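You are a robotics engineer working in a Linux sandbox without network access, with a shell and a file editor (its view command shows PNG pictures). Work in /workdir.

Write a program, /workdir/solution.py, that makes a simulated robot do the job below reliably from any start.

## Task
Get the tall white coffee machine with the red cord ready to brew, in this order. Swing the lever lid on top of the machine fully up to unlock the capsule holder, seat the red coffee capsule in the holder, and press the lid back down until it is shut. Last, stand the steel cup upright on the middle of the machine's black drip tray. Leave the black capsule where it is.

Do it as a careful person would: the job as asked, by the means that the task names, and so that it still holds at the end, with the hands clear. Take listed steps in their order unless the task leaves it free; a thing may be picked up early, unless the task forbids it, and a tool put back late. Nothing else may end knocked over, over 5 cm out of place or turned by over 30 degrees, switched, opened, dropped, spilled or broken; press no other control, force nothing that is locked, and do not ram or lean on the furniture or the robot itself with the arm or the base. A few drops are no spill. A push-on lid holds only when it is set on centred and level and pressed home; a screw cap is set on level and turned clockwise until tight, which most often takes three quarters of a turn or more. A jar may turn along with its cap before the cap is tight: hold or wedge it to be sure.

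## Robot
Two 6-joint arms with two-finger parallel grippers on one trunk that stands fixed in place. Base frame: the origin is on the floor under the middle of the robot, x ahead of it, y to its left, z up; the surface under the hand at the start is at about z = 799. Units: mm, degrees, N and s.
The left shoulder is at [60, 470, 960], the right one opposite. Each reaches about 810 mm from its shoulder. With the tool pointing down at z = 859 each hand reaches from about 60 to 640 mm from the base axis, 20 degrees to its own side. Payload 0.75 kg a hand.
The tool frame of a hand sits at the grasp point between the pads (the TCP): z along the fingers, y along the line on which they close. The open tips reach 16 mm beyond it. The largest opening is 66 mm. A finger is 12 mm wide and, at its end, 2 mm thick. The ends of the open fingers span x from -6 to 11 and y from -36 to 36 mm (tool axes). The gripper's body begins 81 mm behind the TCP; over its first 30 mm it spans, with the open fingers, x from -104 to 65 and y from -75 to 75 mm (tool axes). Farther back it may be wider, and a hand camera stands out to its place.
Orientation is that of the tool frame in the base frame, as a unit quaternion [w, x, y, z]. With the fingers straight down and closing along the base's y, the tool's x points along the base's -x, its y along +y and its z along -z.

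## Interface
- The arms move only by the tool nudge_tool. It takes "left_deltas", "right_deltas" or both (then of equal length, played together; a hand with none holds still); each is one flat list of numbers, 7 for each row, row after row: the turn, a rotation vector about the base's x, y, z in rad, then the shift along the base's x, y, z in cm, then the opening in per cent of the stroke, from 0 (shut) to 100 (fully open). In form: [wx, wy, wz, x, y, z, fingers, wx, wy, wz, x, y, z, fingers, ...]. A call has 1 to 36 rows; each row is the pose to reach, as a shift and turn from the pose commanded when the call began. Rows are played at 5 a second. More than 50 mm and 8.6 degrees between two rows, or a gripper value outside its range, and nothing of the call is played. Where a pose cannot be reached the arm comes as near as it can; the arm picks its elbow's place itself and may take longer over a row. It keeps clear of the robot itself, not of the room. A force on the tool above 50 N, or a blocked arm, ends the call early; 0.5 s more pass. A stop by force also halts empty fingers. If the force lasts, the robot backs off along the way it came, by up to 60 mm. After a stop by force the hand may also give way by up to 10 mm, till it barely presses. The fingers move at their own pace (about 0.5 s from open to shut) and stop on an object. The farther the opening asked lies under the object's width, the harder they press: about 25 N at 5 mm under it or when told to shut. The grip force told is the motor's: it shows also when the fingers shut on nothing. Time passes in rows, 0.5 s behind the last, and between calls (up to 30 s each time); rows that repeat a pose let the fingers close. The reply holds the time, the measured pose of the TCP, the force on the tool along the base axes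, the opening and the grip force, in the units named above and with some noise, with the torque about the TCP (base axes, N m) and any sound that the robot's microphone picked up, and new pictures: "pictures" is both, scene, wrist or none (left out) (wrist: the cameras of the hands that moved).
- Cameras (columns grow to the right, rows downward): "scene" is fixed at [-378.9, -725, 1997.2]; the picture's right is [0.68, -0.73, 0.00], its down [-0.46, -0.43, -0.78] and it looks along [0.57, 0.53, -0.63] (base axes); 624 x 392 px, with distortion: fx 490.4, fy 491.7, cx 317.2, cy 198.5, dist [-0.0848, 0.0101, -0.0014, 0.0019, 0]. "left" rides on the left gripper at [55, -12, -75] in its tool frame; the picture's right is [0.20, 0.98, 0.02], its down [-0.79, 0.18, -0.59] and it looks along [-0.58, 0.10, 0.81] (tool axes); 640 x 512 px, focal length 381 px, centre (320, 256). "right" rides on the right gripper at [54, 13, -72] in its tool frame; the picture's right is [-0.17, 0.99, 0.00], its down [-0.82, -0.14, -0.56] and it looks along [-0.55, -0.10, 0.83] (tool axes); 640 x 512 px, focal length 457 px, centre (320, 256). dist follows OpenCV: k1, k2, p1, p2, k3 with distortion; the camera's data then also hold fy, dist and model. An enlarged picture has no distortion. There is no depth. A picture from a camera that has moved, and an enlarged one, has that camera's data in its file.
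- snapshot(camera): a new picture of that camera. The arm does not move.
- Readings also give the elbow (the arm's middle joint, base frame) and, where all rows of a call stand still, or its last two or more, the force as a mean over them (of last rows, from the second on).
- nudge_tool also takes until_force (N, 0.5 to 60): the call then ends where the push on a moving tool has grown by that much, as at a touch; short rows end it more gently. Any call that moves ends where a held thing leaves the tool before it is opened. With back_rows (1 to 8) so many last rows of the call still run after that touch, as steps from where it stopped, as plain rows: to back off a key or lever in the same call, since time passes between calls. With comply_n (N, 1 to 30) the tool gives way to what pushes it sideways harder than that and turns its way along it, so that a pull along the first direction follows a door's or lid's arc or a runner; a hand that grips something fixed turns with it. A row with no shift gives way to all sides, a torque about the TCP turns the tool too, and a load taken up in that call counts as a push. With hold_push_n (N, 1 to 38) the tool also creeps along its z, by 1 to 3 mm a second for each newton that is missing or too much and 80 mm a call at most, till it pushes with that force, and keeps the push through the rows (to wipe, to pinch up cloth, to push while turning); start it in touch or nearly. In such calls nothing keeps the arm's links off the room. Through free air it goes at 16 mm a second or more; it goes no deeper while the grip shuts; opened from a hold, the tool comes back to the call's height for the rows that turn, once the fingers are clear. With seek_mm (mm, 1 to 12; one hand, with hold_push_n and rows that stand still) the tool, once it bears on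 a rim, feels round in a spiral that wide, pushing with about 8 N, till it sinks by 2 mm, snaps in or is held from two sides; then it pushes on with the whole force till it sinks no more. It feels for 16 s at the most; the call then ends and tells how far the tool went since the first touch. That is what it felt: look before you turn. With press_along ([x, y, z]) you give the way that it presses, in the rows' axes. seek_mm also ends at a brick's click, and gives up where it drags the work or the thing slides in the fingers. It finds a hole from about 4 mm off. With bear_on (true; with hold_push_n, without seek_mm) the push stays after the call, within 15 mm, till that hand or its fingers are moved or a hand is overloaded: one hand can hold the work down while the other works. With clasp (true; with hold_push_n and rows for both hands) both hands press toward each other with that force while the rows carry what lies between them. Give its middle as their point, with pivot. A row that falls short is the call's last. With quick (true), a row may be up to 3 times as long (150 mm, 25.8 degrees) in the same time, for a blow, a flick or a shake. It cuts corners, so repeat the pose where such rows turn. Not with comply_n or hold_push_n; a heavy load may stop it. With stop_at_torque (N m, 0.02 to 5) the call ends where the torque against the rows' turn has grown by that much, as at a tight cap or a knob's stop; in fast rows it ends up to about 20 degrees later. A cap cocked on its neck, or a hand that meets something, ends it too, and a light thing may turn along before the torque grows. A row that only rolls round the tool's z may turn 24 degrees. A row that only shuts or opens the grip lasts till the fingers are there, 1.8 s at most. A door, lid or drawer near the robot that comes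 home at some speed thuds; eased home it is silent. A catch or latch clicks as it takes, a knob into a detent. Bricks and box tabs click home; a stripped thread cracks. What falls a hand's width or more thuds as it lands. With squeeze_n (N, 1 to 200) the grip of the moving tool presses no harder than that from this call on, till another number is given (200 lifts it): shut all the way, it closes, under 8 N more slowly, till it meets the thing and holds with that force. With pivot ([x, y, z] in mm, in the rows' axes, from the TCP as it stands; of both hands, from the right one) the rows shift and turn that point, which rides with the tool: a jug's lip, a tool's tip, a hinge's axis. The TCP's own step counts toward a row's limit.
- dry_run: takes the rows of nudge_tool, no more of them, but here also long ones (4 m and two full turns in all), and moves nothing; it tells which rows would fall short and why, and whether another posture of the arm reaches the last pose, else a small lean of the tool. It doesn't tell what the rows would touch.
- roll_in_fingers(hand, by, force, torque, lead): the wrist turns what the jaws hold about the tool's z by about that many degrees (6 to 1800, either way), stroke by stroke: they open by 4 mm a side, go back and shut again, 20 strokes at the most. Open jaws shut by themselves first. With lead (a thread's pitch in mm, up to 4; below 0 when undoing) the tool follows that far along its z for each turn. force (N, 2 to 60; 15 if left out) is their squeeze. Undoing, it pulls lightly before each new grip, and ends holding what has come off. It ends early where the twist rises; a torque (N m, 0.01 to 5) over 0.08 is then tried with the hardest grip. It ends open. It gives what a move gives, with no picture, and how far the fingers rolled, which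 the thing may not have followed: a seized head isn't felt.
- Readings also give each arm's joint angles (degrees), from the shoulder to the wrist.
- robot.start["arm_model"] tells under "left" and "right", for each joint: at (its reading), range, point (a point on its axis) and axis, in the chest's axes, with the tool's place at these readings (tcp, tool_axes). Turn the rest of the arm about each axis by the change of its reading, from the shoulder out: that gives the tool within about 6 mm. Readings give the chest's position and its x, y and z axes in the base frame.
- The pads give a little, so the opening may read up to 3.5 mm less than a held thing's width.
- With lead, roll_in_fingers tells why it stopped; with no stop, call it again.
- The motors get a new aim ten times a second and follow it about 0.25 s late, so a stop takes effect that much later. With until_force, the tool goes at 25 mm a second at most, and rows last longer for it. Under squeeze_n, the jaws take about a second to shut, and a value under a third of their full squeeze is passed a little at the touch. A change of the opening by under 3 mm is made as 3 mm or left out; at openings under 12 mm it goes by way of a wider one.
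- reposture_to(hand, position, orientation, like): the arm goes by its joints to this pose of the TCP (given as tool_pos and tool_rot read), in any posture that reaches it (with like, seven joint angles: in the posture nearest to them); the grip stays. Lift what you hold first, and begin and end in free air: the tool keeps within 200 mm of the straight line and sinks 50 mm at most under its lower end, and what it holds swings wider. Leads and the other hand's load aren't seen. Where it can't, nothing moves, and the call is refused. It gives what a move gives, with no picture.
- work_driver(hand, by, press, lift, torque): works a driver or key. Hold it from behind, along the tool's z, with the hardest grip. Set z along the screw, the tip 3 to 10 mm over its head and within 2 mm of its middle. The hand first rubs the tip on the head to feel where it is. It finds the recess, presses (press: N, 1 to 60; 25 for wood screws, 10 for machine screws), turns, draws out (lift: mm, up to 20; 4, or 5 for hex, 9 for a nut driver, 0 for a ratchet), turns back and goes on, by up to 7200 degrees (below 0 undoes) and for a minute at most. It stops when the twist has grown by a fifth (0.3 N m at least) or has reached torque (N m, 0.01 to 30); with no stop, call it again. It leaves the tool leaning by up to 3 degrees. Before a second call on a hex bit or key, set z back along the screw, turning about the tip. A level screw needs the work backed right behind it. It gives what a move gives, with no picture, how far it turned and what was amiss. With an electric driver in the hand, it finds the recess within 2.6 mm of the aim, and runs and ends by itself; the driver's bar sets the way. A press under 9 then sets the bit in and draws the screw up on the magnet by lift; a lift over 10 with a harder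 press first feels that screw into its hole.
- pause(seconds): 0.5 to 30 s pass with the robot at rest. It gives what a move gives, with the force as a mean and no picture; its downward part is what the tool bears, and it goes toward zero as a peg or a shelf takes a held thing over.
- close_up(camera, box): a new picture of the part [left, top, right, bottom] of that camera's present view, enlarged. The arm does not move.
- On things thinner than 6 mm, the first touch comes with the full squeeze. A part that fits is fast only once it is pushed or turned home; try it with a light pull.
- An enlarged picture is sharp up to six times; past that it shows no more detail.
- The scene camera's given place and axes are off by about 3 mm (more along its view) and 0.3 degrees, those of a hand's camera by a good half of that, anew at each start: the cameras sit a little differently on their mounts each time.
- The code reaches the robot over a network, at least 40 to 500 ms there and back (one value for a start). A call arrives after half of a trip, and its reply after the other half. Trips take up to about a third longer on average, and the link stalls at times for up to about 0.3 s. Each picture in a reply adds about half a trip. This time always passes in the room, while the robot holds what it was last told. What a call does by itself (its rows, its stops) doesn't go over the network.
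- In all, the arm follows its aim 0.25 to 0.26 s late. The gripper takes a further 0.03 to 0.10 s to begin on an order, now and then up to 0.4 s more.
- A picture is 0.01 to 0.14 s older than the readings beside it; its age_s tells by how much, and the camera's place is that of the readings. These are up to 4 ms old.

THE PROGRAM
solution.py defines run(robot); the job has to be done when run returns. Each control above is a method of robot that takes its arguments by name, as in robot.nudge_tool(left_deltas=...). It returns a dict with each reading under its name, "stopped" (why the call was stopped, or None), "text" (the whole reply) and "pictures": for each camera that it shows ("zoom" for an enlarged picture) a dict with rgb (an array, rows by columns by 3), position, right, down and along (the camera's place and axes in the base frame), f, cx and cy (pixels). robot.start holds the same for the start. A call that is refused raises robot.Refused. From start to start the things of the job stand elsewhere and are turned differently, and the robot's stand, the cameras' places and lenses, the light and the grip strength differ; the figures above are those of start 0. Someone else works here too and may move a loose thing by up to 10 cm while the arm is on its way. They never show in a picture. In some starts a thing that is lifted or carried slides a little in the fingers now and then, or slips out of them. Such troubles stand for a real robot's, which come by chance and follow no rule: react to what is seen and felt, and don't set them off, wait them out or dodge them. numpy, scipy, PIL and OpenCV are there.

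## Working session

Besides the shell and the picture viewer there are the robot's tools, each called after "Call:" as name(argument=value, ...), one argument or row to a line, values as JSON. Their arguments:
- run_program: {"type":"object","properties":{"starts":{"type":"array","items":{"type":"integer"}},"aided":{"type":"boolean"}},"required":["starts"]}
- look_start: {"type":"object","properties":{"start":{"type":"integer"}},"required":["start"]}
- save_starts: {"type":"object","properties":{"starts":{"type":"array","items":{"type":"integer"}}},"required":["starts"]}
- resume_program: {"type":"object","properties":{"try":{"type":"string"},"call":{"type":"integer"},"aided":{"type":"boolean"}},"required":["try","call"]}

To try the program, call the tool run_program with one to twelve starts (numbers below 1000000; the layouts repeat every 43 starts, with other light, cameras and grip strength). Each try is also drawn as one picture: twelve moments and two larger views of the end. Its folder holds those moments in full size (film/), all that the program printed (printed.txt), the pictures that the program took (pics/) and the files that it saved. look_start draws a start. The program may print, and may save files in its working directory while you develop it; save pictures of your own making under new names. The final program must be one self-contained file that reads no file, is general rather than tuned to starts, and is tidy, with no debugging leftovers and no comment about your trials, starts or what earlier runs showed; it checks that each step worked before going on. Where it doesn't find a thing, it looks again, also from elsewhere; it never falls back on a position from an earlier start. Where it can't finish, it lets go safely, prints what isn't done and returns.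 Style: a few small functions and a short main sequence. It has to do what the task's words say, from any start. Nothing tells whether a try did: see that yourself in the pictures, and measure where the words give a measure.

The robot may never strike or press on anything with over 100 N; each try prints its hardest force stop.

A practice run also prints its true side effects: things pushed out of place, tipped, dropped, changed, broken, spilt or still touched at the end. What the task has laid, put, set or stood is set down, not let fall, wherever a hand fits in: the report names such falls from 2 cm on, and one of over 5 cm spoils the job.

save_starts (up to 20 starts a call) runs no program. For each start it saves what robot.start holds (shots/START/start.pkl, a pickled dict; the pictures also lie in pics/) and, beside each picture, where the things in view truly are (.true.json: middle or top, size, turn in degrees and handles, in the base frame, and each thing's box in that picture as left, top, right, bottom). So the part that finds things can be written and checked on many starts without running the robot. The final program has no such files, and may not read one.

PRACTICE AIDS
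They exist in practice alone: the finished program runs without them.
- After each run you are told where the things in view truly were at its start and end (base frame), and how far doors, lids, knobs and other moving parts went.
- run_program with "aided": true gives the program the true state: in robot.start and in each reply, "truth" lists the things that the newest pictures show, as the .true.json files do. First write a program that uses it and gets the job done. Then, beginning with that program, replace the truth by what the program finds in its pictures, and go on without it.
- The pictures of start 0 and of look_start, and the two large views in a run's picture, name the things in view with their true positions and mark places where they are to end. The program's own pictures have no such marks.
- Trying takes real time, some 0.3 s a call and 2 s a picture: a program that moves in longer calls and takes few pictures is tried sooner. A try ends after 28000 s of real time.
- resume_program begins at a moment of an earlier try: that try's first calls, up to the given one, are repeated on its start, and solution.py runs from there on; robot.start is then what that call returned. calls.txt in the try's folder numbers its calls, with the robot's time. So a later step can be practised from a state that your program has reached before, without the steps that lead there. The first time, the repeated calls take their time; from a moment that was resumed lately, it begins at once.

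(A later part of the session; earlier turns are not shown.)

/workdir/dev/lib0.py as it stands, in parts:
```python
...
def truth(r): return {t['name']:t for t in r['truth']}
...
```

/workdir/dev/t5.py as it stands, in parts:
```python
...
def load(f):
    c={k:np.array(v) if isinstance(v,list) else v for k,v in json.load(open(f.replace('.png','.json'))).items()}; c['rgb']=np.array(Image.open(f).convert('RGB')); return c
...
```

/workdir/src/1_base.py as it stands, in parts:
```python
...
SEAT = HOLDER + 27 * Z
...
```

Call:
run_program(
  starts=[3,10,21,1,17,29,37],
  aided=true,
)

```text
start 3: the program ran to its end; ended at 338 s after 195 calls; force stops 0; side effects: none; picture: runs/021_start3/film.png
truly, at the start (base frame, mm): capsule lid middle [627.0, -384.0, 1143.0], turned to -0.0 degrees (shut 0.0, open 100.0); coffee capsule middle [497.0, 152.0, 813.0], turned 71.0 degrees; capsule holder top [623.0, -385.0, 1104.0], turned -88.0 degrees; steel cup middle [576.0, 285.0, 839.0], turned -118.0 degrees; coffee machine drip tray top [596.0, -386.0, 866.0], turned -88.0 degrees; long coffee key middle [556.0, -405.0, 1042.0], slid to -0.0 (shut 0.0, open 2.0); espresso key middle [555.0, -369.0, 1042.0], slid to -0.0 (shut 0.0, open 2.0); capsule coffee machine middle [673.0, -383.0, 961.0], turned -88.0 degrees
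truly, at the end (base frame, mm): capsule lid middle [627.0, -383.0, 1143.0], turned to -0.0 degrees (shut 0.0, open 100.0); steel cup middle [594.0, -380.0, 906.0], turned 177.0 degrees; coffee machine drip tray top [596.0, -385.0, 866.0], turned -88.0 degrees; long coffee key middle [556.0, -404.0, 1042.0], slid to -0.0 (shut 0.0, open 2.0); espresso key middle [555.0, -368.0, 1042.0], slid to -0.0 (shut 0.0, open 2.0); long spoon middle [476.0, 736.0, 801.0], turned 174.0 degrees
truly, parts that move: capsule lid turns from 0 (shut) to 100 (open) degrees: -0 at the start, -0 to 100 on the way, -0 at the end; long coffee key slides from 0 (shut) to 2 (open) mm: -0 at the start, -0 to -0 on the way, -0 at the end; espresso key slides from 0 (shut) to 2 (open) mm: -0 at the start, -0 to -0 on the way, -0 at the end; humidifier mist dial turns from 0 (shut) to 120 (open) degrees: 0 at the start, 0 to 0 on the way, 0 at the end; long counter near door turns from 0 (shut) to 100 (open) degrees: 0 at the start, 0 to 0 on the way, 0 at the end; long counter far door turns from 0 (shut) to 100 (open) degrees: 0 at the start, 0 to 0 on the way, 0 at the end; toaster lever slides from 0 (shut) to 76 (open) mm: -0 at the start, -0 to -0 on the way, -0 at the end
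Could not stand the cup on the tray: the steel cup does not stand where it was expected
The machine is ready to brew.

start 10: the program ran to its end; ended at 253 s after 155 calls; force stops 0; side effects: none; picture: runs/021_start10/film.png
truly, at the start (base frame, mm): capsule lid middle [381.0, -844.0, 1151.0], turned to -0.0 degrees (shut 0.0, open 100.0); coffee capsule middle [647.0, -431.0, 820.0], turned 148.0 degrees; capsule holder top [377.0, -842.0, 1112.0], turned -126.0 degrees; steel cup middle [719.0, -208.0, 848.0], turned -154.0 degrees; coffee machine drip tray top [355.0, -826.0, 874.0], turned -126.0 degrees; long coffee key middle [311.0, -817.0, 1050.0], slid to -0.0 (shut 0.0, open 2.0); espresso key middle [332.0, -788.0, 1050.0], slid to -0.0 (shut 0.0, open 2.0); capsule coffee machine middle [418.0, -871.0, 969.0], turned -126.0 degrees
truly, at the end (base frame, mm): capsule lid middle [380.0, -844.0, 1151.0], turned to -0.0 degrees (shut 0.0, open 100.0); steel cup middle [354.0, -824.0, 915.0], turned 113.0 degrees; coffee machine drip tray top [354.0, -826.0, 874.0], turned -126.0 degrees
truly, parts that move: capsule lid turns from 0 (shut) to 100 (open) degrees: -0 at the start, -0 to 100 on the way, -0 at the end; long coffee key slides from 0 (shut) to 2 (open) mm: -0 at the start, -0 to -0 on the way, -0 at the end; espresso key slides from 0 (shut) to 2 (open) mm: -0 at the start, -0 to -0 on the way, -0 at the end; humidifier mist dial turns from 0 (shut) to 120 (open) degrees: 0 at the start, 0 to 0 on the way, 0 at the end; long counter near door turns from 0 (shut) to 100 (open) degrees: 0 at the start, 0 to 0 on the way, 0 at the end; toaster browning dial turns from 0 (shut) to 250 (open) degrees: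 100 at the start, 100 to 100 on the way, 100 at the end
The machine is ready to brew.

start 21: the program ran to its end; ended at 292 s after 169 calls; force stops 0; side effects: none; picture: runs/021_start21/film.png
truly, at the start (base frame, mm): capsule lid middle [442.0, -764.0, 1144.0], turned to -0.0 degrees (shut 0.0, open 100.0); coffee capsule middle [699.0, -302.0, 813.0], turned -106.0 degrees; steel cup middle [725.0, -214.0, 840.0], turned -51.0 degrees; coffee machine drip tray top [415.0, -748.0, 867.0], turned -121.0 degrees; long coffee key middle [370.0, -743.0, 1043.0], slid to -0.0 (shut 0.0, open 2.0); espresso key middle [389.0, -712.0, 1043.0], slid to -0.0 (shut 0.0, open 2.0); capsule coffee machine middle [481.0, -787.0, 962.0], turned -121.0 degrees
truly, at the end (base frame, mm): capsule lid middle [442.0, -764.0, 1144.0], turned to -0.0 degrees (shut 0.0, open 100.0); steel cup middle [406.0, -749.0, 907.0], turned -103.0 degrees; coffee machine drip tray top [415.0, -748.0, 867.0], turned -121.0 degrees; espresso key middle [389.0, -712.0, 1043.0], slid to -0.0 (shut 0.0, open 2.0); long coffee key middle [370.0, -743.0, 1043.0], slid to -0.0 (shut 0.0, open 2.0); capsule coffee machine middle [481.0, -787.0, 962.0], turned -121.0 degrees
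truly, parts that move: capsule lid turns from 0 (shut) to 100 (open) degrees: -0 at the start, -0 to 99.7 on the way, -0 at the end; long coffee key slides from 0 (shut) to 2 (open) mm: -0 at the start, -0 to -0 on the way, -0 at the end; espresso key slides from 0 (shut) to 2 (open) mm: -0 at the start, -0 to -0 on the way, -0 at the end; humidifier mist dial turns from 0 (shut) to 120 (open) degrees: 0 at the start, 0 to 0 on the way, 0 at the end; long counter near door turns from 0 (shut) to 100 (open) degrees: 0 at the start, 0 to 0 on the way, 0 at the end
Could not stand the cup on the tray: the cup is not on the middle of the tray
Could not stand the cup on the tray: the steel cup does not stand where it was expected
Not done: stand the cup on the tray

start 1: the program ran to its end; ended at 126 s after 102 calls; force stops 0; side effects: none; picture: runs/021_start1/film.png
truly, at the start (base frame, mm): capsule lid middle [544.0, -338.0, 1145.0], turned to -0.0 degrees (shut 0.0, open 100.0); coffee capsule middle [382.0, 125.0, 814.0], turned -39.0 degrees; capsule holder top [539.0, -340.0, 1106.0], turned -84.0 degrees; steel cup middle [459.0, 399.0, 839.0], turned -127.0 degrees; coffee machine drip tray top [512.0, -342.0, 868.0], turned -84.0 degrees; long coffee key middle [474.0, -364.0, 1044.0], slid to -0.0 (shut 0.0, open 2.0); espresso key middle [470.0, -329.0, 1044.0], slid to -0.0 (shut 0.0, open 2.0); capsule coffee machine middle [589.0, -334.0, 963.0], turned -84.0 degrees; humidifier mist dial middle [592.0, 443.0, 843.0], turned to 0.0 degrees (shut 0.0, open 120.0); humidifier tank middle [678.0, 494.0, 956.0], turned -92.0 degrees; long spoon middle [318.0, 768.0, 803.0], turned 178.0 degrees
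truly, at the end (base frame, mm): capsule lid middle [635.0, -329.0, 1203.0], turned to 100.0 degrees (shut 0.0, open 100.0); capsule holder top [539.0, -339.0, 1106.0], turned -84.0 degrees; steel cup middle [459.0, 399.0, 839.0], turned -127.0 degrees; coffee machine drip tray top [512.0, -341.0, 868.0], turned -84.0 degrees; long coffee key middle [474.0, -363.0, 1044.0], slid to -0.0 (shut 0.0, open 2.0); espresso key middle [470.0, -327.0, 1044.0], slid to -0.0 (shut 0.0, open 2.0); long spoon middle [318.0, 768.0, 803.0], turned 178.0 degrees; capsule coffee machine middle [589.0, -334.0, 963.0], turned -84.0 degrees; toaster browning dial middle [444.0, 763.0, 839.0], turned to 100.0 degrees (shut 0.0, open 250.0); humidifier mist dial middle [592.0, 443.0, 843.0], turned to 0.0 degrees (shut 0.0, open 120.0)
truly, parts that move: capsule lid turns from 0 (shut) to 100 (open) degrees: -0 at the start, -0 to 100 on the way, 100 at the end; long coffee key slides from 0 (shut) to 2 (open) mm: -0 at the start, -0 to -0 on the way, -0 at the end; espresso key slides from 0 (shut) to 2 (open) mm: -0 at the start, -0 to -0 on the way, -0 at the end; humidifier mist dial turns from 0 (shut) to 120 (open) degrees: 0 at the start, 0 to 0 on the way, 0 at the end; toaster browning dial turns from 0 (shut) to 250 (open) degrees: 100 at the start, 100 to 100 on the way, 100 at the end; long counter near door turns from 0 (shut) to 100 (open) degrees: 0 at the start, 0 to 0 on the way, 0 at the end
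Could not seat the red capsule: the right arm was stopped: stopped in row 6 (right hand): the held thing left the tool; the commanded pose is now the measured one
While freeing the hands: the red capsule is not in the fingers
Could not seat the red capsule: the red capsule was not found
Not done: seat the red capsule, press the lid shut, stand the cup on the tray

start 17: the program ran to its end; ended at 260 s after 168 calls; force stops 0; side effects: none; picture: runs/021_start17/film.png
truly, at the start (base frame, mm): capsule lid middle [514.0, -369.0, 1149.0], turned to -0.0 degrees (shut 0.0, open 100.0); coffee capsule middle [329.0, 181.0, 819.0], turned -132.0 degrees; steel cup middle [436.0, 218.0, 844.0], turned -123.0 degrees; coffee machine drip tray top [483.0, -370.0, 872.0], turned -89.0 degrees; long coffee key middle [443.0, -389.0, 1048.0], slid to -0.0 (shut 0.0, open 2.0); espresso key middle [442.0, -353.0, 1048.0], slid to -0.0 (shut 0.0, open 2.0); capsule coffee machine middle [560.0, -368.0, 967.0], turned -89.0 degrees; long spoon middle [378.0, 753.0, 807.0], turned 173.0 degrees; coffee machine tank middle [660.0, -366.0, 945.0], turned -89.0 degrees
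truly, at the end (base frame, mm): capsule lid middle [514.0, -368.0, 1149.0], turned to -0.0 degrees (shut 0.0, open 100.0); steel cup middle [481.0, -365.0, 911.0], turned 102.0 degrees; long coffee key middle [443.0, -388.0, 1048.0], slid to -0.0 (shut 0.0, open 2.0); espresso key middle [442.0, -352.0, 1048.0], slid to -0.0 (shut 0.0, open 2.0); capsule coffee machine middle [560.0, -368.0, 967.0], turned -89.0 degrees
truly, parts that move: capsule lid turns from 0 (shut) to 100 (open) degrees: -0 at the start, -0 to 100 on the way, -0 at the end; long coffee key slides from 0 (shut) to 2 (open) mm: -0 at the start, -0 to -0 on the way, -0 at the end; espresso key slides from 0 (shut) to 2 (open) mm: -0 at the start, -0 to -0 on the way, -0 at the end; toaster browning dial turns from 0 (shut) to 250 (open) degrees: 100 at the start, 100 to 100 on the way, 100 at the end; humidifier mist dial turns from 0 (shut) to 120 (open) degrees: 0 at the start, 0 to 0 on the way, 0 at the end; long counter near door turns from 0 (shut) to 100 (open) degrees: 0 at the start, 0 to 0 on the way, 0 at the end; long counter far door turns from 0 (shut) to 100 (open) degrees: 0 at the start, 0 to 0 on the way, 0 at the end
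Could not stand the cup on the tray: the steel cup does not stand where it was expected
The machine is ready to brew.

start 29: the program ran to its end; ended at 333 s after 205 calls; force stops 0; side effects: none; picture: runs/021_start29/film.png
truly, at the start (base frame, mm): capsule lid middle [610.0, -377.0, 1153.0], turned to -0.0 degrees (shut 0.0, open 100.0); coffee capsule middle [443.0, 254.0, 822.0], turned 157.0 degrees; capsule holder top [605.0, -377.0, 1114.0], turned -87.0 degrees; steel cup middle [502.0, 355.0, 846.0], turned 42.0 degrees; coffee machine drip tray top [578.0, -379.0, 876.0], turned -87.0 degrees; long coffee key middle [539.0, -399.0, 1052.0], slid to -0.0 (shut 0.0, open 2.0); espresso key middle [537.0, -363.0, 1052.0], slid to -0.0 (shut 0.0, open 2.0); capsule coffee machine middle [655.0, -375.0, 971.0], turned -87.0 degrees; long spoon middle [443.0, 741.0, 811.0], turned 175.0 degrees
truly, at the end (base frame, mm): capsule lid middle [609.0, -376.0, 1153.0], turned to -0.0 degrees (shut 0.0, open 100.0); steel cup middle [577.0, -373.0, 913.0], turned -38.0 degrees; coffee machine drip tray top [578.0, -378.0, 876.0], turned -87.0 degrees; long coffee key middle [538.0, -398.0, 1052.0], slid to -0.0 (shut 0.0, open 2.0); espresso key middle [537.0, -362.0, 1052.0], slid to -0.0 (shut 0.0, open 2.0); long spoon middle [443.0, 741.0, 811.0], turned 175.0 degrees
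truly, parts that move: capsule lid turns from 0 (shut) to 100 (open) degrees: -0 at the start, -0 to 100 on the way, -0 at the end; long coffee key slides from 0 (shut) to 2 (open) mm: -0 at the start, -0 to -0 on the way, -0 at the end; espresso key slides from 0 (shut) to 2 (open) mm: -0 at the start, -0 to -0 on the way, -0 at the end; humidifier mist dial turns from 0 (shut) to 120 (open) degrees: 0 at the start, 0 to 0 on the way, 0 at the end; toaster lever slides from 0 (shut) to 76 (open) mm: -0 at the start, -0 to -0 on the way, -0 at the end
Could not stand the cup on the tray: the steel cup does not stand where it was expected
The machine is ready to brew.

start 37: the program ran to its end; ended at 255 s after 130 calls; force stops 0; side effects: none; picture: runs/021_start37/film.png
truly, at the start (base frame, mm): capsule lid middle [428.0, -799.0, 1148.0], turned to -0.0 degrees (shut 0.0, open 100.0); coffee capsule middle [673.0, -399.0, 818.0], turned -174.0 degrees; steel cup middle [645.0, -252.0, 842.0], turned 175.0 degrees; coffee machine drip tray top [402.0, -782.0, 871.0], turned -124.0 degrees; long coffee key middle [358.0, -774.0, 1047.0], slid to -0.0 (shut 0.0, open 2.0); espresso key middle [378.0, -744.0, 1047.0], slid to -0.0 (shut 0.0, open 2.0); capsule coffee machine middle [465.0, -825.0, 967.0], turned -124.0 degrees
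truly, at the end (base frame, mm): capsule lid middle [428.0, -799.0, 1148.0], turned to -0.0 degrees (shut 0.0, open 100.0); coffee capsule middle [420.0, -795.0, 1123.0], turned 145.0 degrees; steel cup middle [399.0, -784.0, 909.0], turned 112.0 degrees; espresso key middle [378.0, -744.0, 1047.0], slid to -0.0 (shut 0.0, open 2.0); long coffee key middle [358.0, -774.0, 1047.0], slid to -0.0 (shut 0.0, open 2.0); capsule coffee machine middle [465.0, -825.0, 967.0], turned -124.0 degrees
truly, parts that move: capsule lid turns from 0 (shut) to 100 (open) degrees: -0 at the start, -0 to 100 on the way, -0 at the end; long coffee key slides from 0 (shut) to 2 (open) mm: -0 at the start, -0 to -0 on the way, -0 at the end; espresso key slides from 0 (shut) to 2 (open) mm: -0 at the start, -0 to -0 on the way, -0 at the end; humidifier mist dial turns from 0 (shut) to 120 (open) degrees: 0 at the start, 0 to 0 on the way, 0 at the end; long counter near door turns from 0 (shut) to 100 (open) degrees: 0 at the start, 0 to 0 on the way, 0 at the end
The machine is ready to brew.
```

```bash
cd /workdir && sed -n '/^63 /,/^69 /p;/^18[1-7] /p;/^19[0-9] /p;/^20[0-5] /p' runs/020_start0/log.txt | grep -e ' mv' -e fingers | cut -c1-150
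```

```text
64   mv r 2 [382.4 -36.4 855.1] e [-0.2 0.8 1 ] q [53 29 94 1 26 0] F [-10 -12 2] 65.7
65   mv r 7 [393.3 -22.5 830.2] e [1.3 1.9 1.6] q [53 34 90 1 24 1] F [-9 -12 4] 65.7
66   mv r 1 [393.4 -22.4 829.6] e [1.4 2.1 1 ] q [53 34 90 1 24 0] F [-10 -12 3] 65.7
67   mv r 1 [391.8 -25.1 827.2] e [-0.3 -0.6 -1.4] q [53 34 91 1 25 0] F [5 8 -3] 65.7
68   fingers 0 37.7
69   mv r 6 [391.5 -26.4 846 ] e [0.3 0.4 2.7] q [53 32 90 2 28 0] F [0 0 -8] 37.7
181   mv r 2 [423 -57.1 891.8] e [0.3 0.6 1.8] q [42 26 97 57 25 -72] F [-9 -11 3] 50.5
182   mv r 7 [431.4 -37.8 868.2] e [0.9 0.1 -0.7] q [43 31 93 56 24 -71] F [-10 -10 4] 50.5
183   fingers 0 7.3
184   mv r 6 [431.8 -36.9 887.1] e [-0.1 0.4 0.7] q [43 30 92 52 26 -67] F [0 1 -10] 6.0
187   mv r 29 [357.8 -337.1 970 ] e [-0 -2.4 -0.5] q [42 -20 146 -81 33 104] F [9 9 -2] 6.0
191   mv r 9 [489.1 -262.8 961.1] e [-0.4 0.6 0.3] q [36 7 117 -81 28 101] F [-10 -6 1] 6.0
192   mv r 1 [490.2 -262.7 959.9] e [0.6 0.6 2.1] q [36 7 117 -82 28 102] F [-10 -5 1] 6.0
193   mv r 1 [489.3 -264.2 952.9] e [-0.3 -0.8 -1.9] q [36 8 118 -83 29 103] F [0 1 4] 6.0
194   mv r 1 [489.6 -263.7 950.1] e [-0.1 -0.3 -1.8] q [36 9 118 -84 29 104] F [1 1 5] 6.0
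195   mv r 1 [488.6 -264.5 947 ] e [-1.1 -1.1 -2 ] q [36 9 118 -84 29 105] F [0 1 5] 6.0
196   mv r 1 [489 -264.1 943.8] e [-0.7 -0.7 -2 ] q [36 9 118 -86 29 106] F [0 2 5] 6.0
197   mv r 1 [488.9 -264.3 943.3] e [-0.9 -1 0.4] q [36 9 118 -87 29 108] F [0 3 6] 6.0
198   mv r 1 [489.3 -264 942.4] e [-0.4 -0.7 2.6] q [36 9 119 -88 29 109] F [0 2 8] 6.0
199   mv r 1 [488.9 -264.3 939.4] e [-0.8 -0.9 2.6] q [36 10 119 -90 29 110] F [0 0 7] 6.1
200   mv r 1 [489.8 -263.5 938.1] e [0.1 -0.2 4.3] q [36 10 119 -91 29 113] F [1 1 10] 6.1
201   mv r 1 [490.1 -263.4 937.2] e [0.3 -0.1 6.4] q [36 10 119 -92 29 114] F [1 0 10] 6.2
202   mv r 1 [490.5 -262.9 934.5] e [0.8 0.3 6.7] q [36 11 119 -94 29 115] F [2 0 10] 6.5
203   mv r 1 [490.5 -262.8 934.6] e [0.1 0.2 0.2] q [36 11 119 -94 29 116] F [2 0 -1] 6.5
204   fingers 50 50.1
205   mv r 10 [444.4 -267.4 980.9] e [-0.7 -0.7 0.3] q [41 -1 125 -81 33 104] F [11 8 -4] 50.1
```

```bash
cd /workdir && for s in 3 17 29; do echo == $s; grep -B6 TROUBLE runs/021_start$s/log.txt | grep -e inspect -e TROUB | cut -c1-160; done; ./lg 21 STAND | grep -v -e correct -e sight | cut -c1-160; ./lg 1 'PICK right' -m | grep -v -e correct -e sight | cut -c1-160 | head -24; python3 - <<'EOF'
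import pickle
A,_=pickle.load(open(f'/workdir/runs/021_start1/truth.pkl','rb'))
print([(n,t['centre'],t['tilt']) for n,T in A.items() for t in T if t['name']=='coffee capsule' and 64<n<80])
EOF
```

```text
== 3
129 inspect steel cup [476.9 -16.4 884.5] (array([489.9, -25.2, 877.1]), np.float64(1.1)) c=[489 -27 839] t=0 a=129
132 inspect steel cup [490.1 -25.1 877.3] False c=[476 -105 839] t=0 a=132
132 TROUBLE the steel cup does not stand where it was expected
== 17
113 inspect steel cup [365.9 -0.8 888.2] False c=[345 -93 844] t=0 a=113
113 TROUBLE the steel cup does not stand where it was expected
== 29
137 inspect steel cup [448.1 10.1 892.3] (array([455.9, -10.4, 889.7]), np.float64(1.4)) c=[456 -2 846] t=0 a=137
140 inspect steel cup [456.2 -10.3 890 ] False c=[407 -31 846] t=0 a=140
140 TROUBLE the steel cup does not stand where it was expected
== /workdir/runs/021_start21
115 STAND -0.36
121 cup on tray [-22.6 -9.2 83.6] 0.77 c=[392 -745 907] t=0 a=121 t=[415 -748 867] a=121
130 cup on tray [-7.8 -5.6 82.7] 0.46 c=[406 -749 907] t=0 a=130 t=[415 -748 867] a=130
139 cup on tray [-7.5 -5.6 82.6] 0.2 c=[406 -749 907] t=0 a=139 t=[415 -748 867] a=139
144 TROUBLE the cup is not on the middle of the tray
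152 scene machine [500.7 -781.6 817.8] -28.7 0.73
152 c=[481 -787 962] t=0 a=152
164 lid angle 0.5 0.33374405 c=[442 -764 1144] n=-0 a=164
164 FETCH -34.4 -9.5 -12.8
164 PICK right steel cup -9.5 0.0 36.0
168 inspect steel cup [430.8 -746.6 959.3] (array([421 , -742.9, 964.5]), np.float64(1.3)) c=[406 -749 907] t=0 a=168
168 TROUBLE the steel cup does not stand where it was expected
169 END t 292.1
== /workdir/runs/021_start1
30 PICK right red capsule 12.0 0.0 58.0
30  travel right [0] -11.0
31   mv r 18 [336.9 34.9 934.1] e [0.4 -0.2 -0.4] q [62 27 82 -2 38 0] F [-9 -15 -1] 65.8
33 inspect red capsule [382.4 119 830.4] (array([383.7, 119.9, 820.8]), np.float64(1.4)) c=[382 125 814] t=0 a=33 | c=[538 89 814] t=0 a=33
34   mv r 9 [370.5 92.7 877.5] e [-0.5 0.8 0.7] q [62 45 63 -2 39 0] F [-10 -22 0] 65.8
36 inspect red capsule [386.8 120.8 827.8] (array([385.6, 119.3, 830.8]), np.float64(0.9)) c=[382 125 814] t=0 a=36 | c=[538 89 814] t=0 a=36
37   mv r 2 [375.9 103.3 866.1] e [-1.6 -1.2 0.4] q [62 49 58 -1 41 0] F [-12 -22 1] 65.8
38   mv r 7 [385.3 117.2 839.1] e [0.3 -1.2 -1.2] q [62 55 50 -2 43 1] F [-13 -26 2] 65.8
39   fingers 0 37.4
40   mv r 6 [384.1 119.1 862.6] e [-1 1 5.7] q [62 54 49 -2 45 1] F [0 -3 -9] 37.4
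42 hold 37.4 [3 0.2 8 ] (array([2.9, 2.9, 6.8]), array([-0.3, 1.1, 0.2])) c=[378 127 838] t=1 a=42 | c=[538 89 814] t=0 a=42
42  travel right [1] -2.0
43   mv r 22 [480.7 -395.1 1244.3] e [-1.2 0.7 -3.7] q [13 -2 63 -6 86 6] F [11 3 5] 37.7
44   mv r 7 [481.8 -397 1198.6] e [0.7 -0.8 0.9] q [13 -6 78 -6 75 7] F [15 5 12] 37.7
46 hold 37.7 [2.9 2.9 6.8] (array([7.6, 2.9, 13.8]), array([1 , -3 , -0.6])) c=[476 -393 1164] t=4 a=46
47   !! nudge_tool {'stopped': 'stopped in row 6 (right hand): the held thing left the tool; the commanded pose is now the measured one', 'heard': 'thud, thud',
47 TROUBLE the right arm was stopped: stopped in row 6 (right hand): the held thing left the tool; the commanded pose is now the measured one
47  travel left [0] -3.2
47  travel left [0] -3.2
47  travel left [0] -3.2
48   mv r 7 [501.1 -372 1230.5] e [-1.7 -0.8 8.5] q [16 2 61 -7 84 9] F [-15 -4 -16] 0.0
51   fingers 25.0 25.0
52   mv r 8 [469 -377.6 1285.5] e [-5.2 -1.9 12.5] q [17 1 51 -7 93 9] F [-9 -4 -16] 25.0
[]
```

View /workdir/runs/021_start1/film.png

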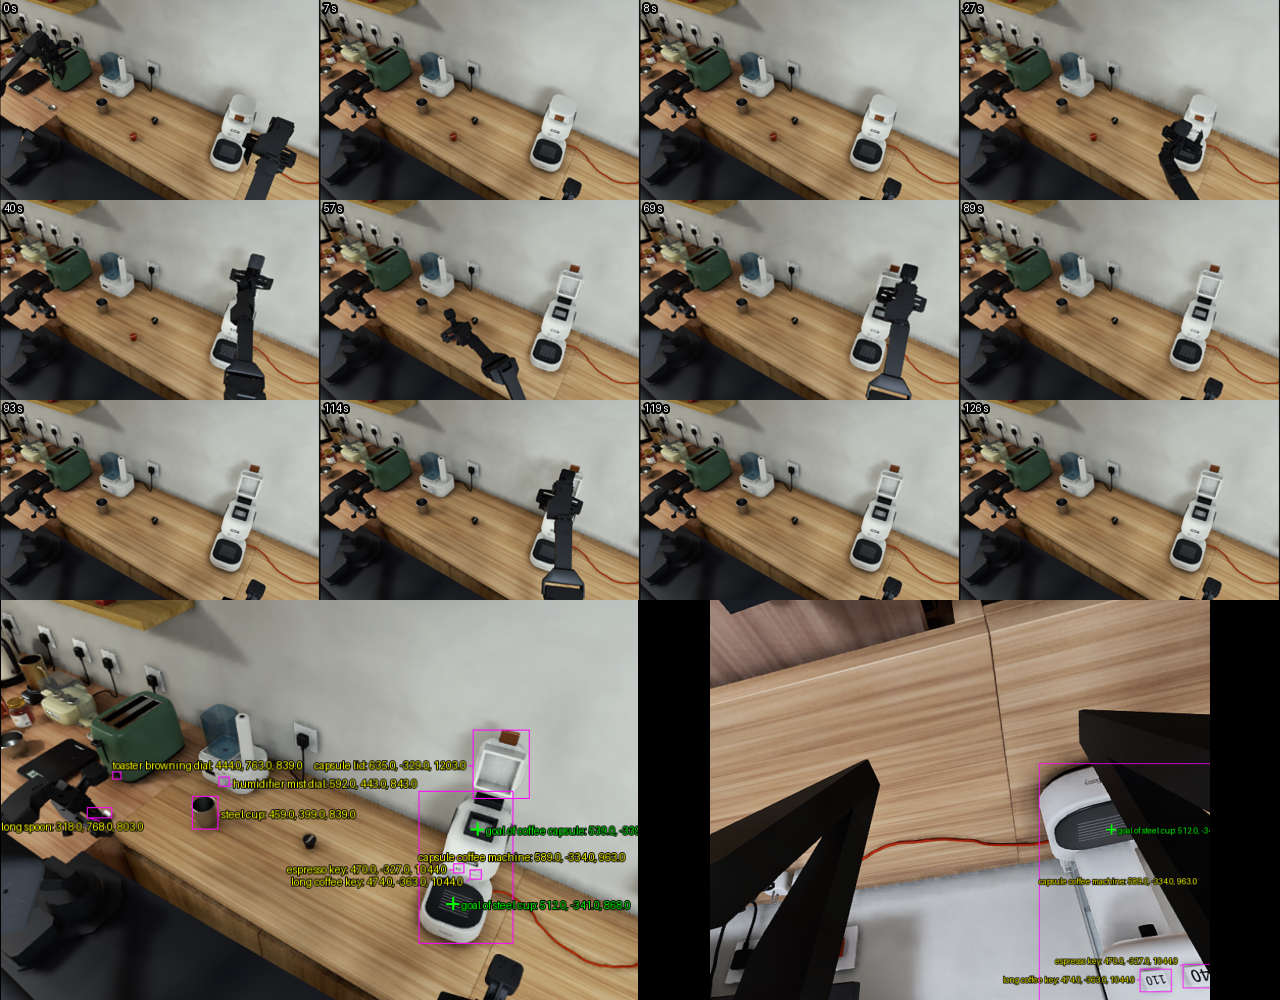

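```bash
cd /workdir && cat > dev/carry.py <<'EOF'
import sys,glob,re
for f in sorted(glob.glob(f'/workdir/runs/{sys.argv[1]}/log.txt')):
    out=[]
    for l in open(f):
        l=l.replace('array','').replace('np.float64','')
        if ' PICK ' in l: out.append('\n  '+' '.join(l.split()[2:5:2]))
        m=re.match(r'(\d+) hold ([\d.]+) \[.*?\] (False|\(\(\[.*?\]).*?(t=\d+)?( a=.*)?$',l.strip())
        if m: out.append(f"{m[1]}:g{m[2]} {m[3].strip('(').replace(' ','') if float(m[2])>20 or len(sys.argv)>2 else ''} {m[4]};")
        m=re.match(r'\d+ (PUT|SEAT|STAND) (\S+)',l)
        if m: out.append(m[1]+m[2])
        if 'left the tool' in l and 'TROUBLE' in l: out.append('LOST')
        m=re.match(r'\d+ cup on tray (\[.*?\])',l)
        if m: out.append(m[1])
    print(f.split('/')[-2],' '.join(out))
EOF
python3 dev/carry.py '02[01]*' | grep -v -E 'cup $|capsule $'
```

```text
020_start0 
  left capsule 44:g37.8 [6.2,0.9,8.1] t=0; 47:g37.8 [6.3,0.6,8.3] t=0; PUT-0.42 
  right capsule 71:g37.7 [0.6,1.1,6.7] t=0; 76:g37.7 [0.2,0.8,6.6] t=2; SEAT-2.9 
  left cup 160:g5.3  t=4; 163:g5.3  t=4; PUT-1.5 
  right cup 186:g6.0  t=7; 190:g6.0  t=16; STAND-8.2 [-16.3 7.5 79.9] [-1.4 6.4 79.2]
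021_start1 
  right capsule 42:g37.4 [2.9,2.9,6.8] t=1; 46:g37.7 [7.6,2.9,13.8] t=4; LOST
021_start10 
  right capsule 48:g38.0 [5.5,1.4,6.3] t=1; 53:g38.0 [5.5,1.5,6.9] t=2; SEAT-2.3 
  right cup 120:g4.9  t=3; 126:g4.9  t=13; STAND-0.61 [-33.3 1.7 86.5] [-0.9 0.3 81.5]
021_start17 
  right capsule 45:g37.7 [0.9,0.9,7.5] t=1; 49:g37.7 [1.3,0.8,7.4] t=2; SEAT-1.4 
  left cup 98:g2.4  t=4; 101:g2.4  t=3; PUT2.1 
  right cup 146:g5.1  t=1; 150:g3.4  t=17; STAND-3.3 [0.4 3.6 76.6]
021_start21 
  right capsule 46:g37.8 [5.7,2.8,8.1] t=0; 51:g37.8 [5.7,2.5,8.2] t=2; SEAT-2.5 
  right cup 99:g5.8  t=2; 105:g5.2  t=16; STAND-0.36 [-22.6 -9.2 83.6] [-7.8 -5.6 82.7] [-7.5 -5.6 82.6] 
  right cup
021_start29 
  left capsule 46:g37.8 [6,1.1,8.7] t=1; 49:g37.8 [6.3,0.8,8.8] t=0; PUT3.6 
  right capsule 68:g37.8 [5.2,-0.4,7.8] t=1; 72:g37.8 [10.5,-0,15.4] t=6; SEAT-2.5 
  left cup 123:g2.9  t=5; 126:g2.9  t=5; PUT1.7 
  right cup 173:g5.5  t=3; 178:g5.5  t=13; STAND-3.0 [-20.8 4.8 77.8] [-2.4 4 76.6]
021_start3 
  left capsule 43:g37.8 [7,-0.6,7.7] t=1; 46:g37.8 [6.9,-0.8,7.7] t=1; PUT0.52 
  right capsule 67:g37.8 [7.2,1.8,7.8] t=0; 72:g37.8 [7.8,1.4,9.1] t=4; SEAT2.2 
  left cup 117:g5.1  t=6; 120:g5.1  t=5; PUT6.1 
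  right cup 162:g5.4  t=2; 167:g5.4  t=11; STAND-3.9 [-19.6 7.2 81.2] [-1.1 3.7 80.7]
021_start37 
  right capsule 46:g37.8 [1.1,1.1,6] t=0; 51:g37.8 [1.1,1.1,6.1] t=2; SEAT-2.0 
  right cup 98:g4.8  t=1; 102:g4.8  t=10; STAND-2.9 [-21.6 -26.8 79 ] [-2.5 -3.7 78.2]
```

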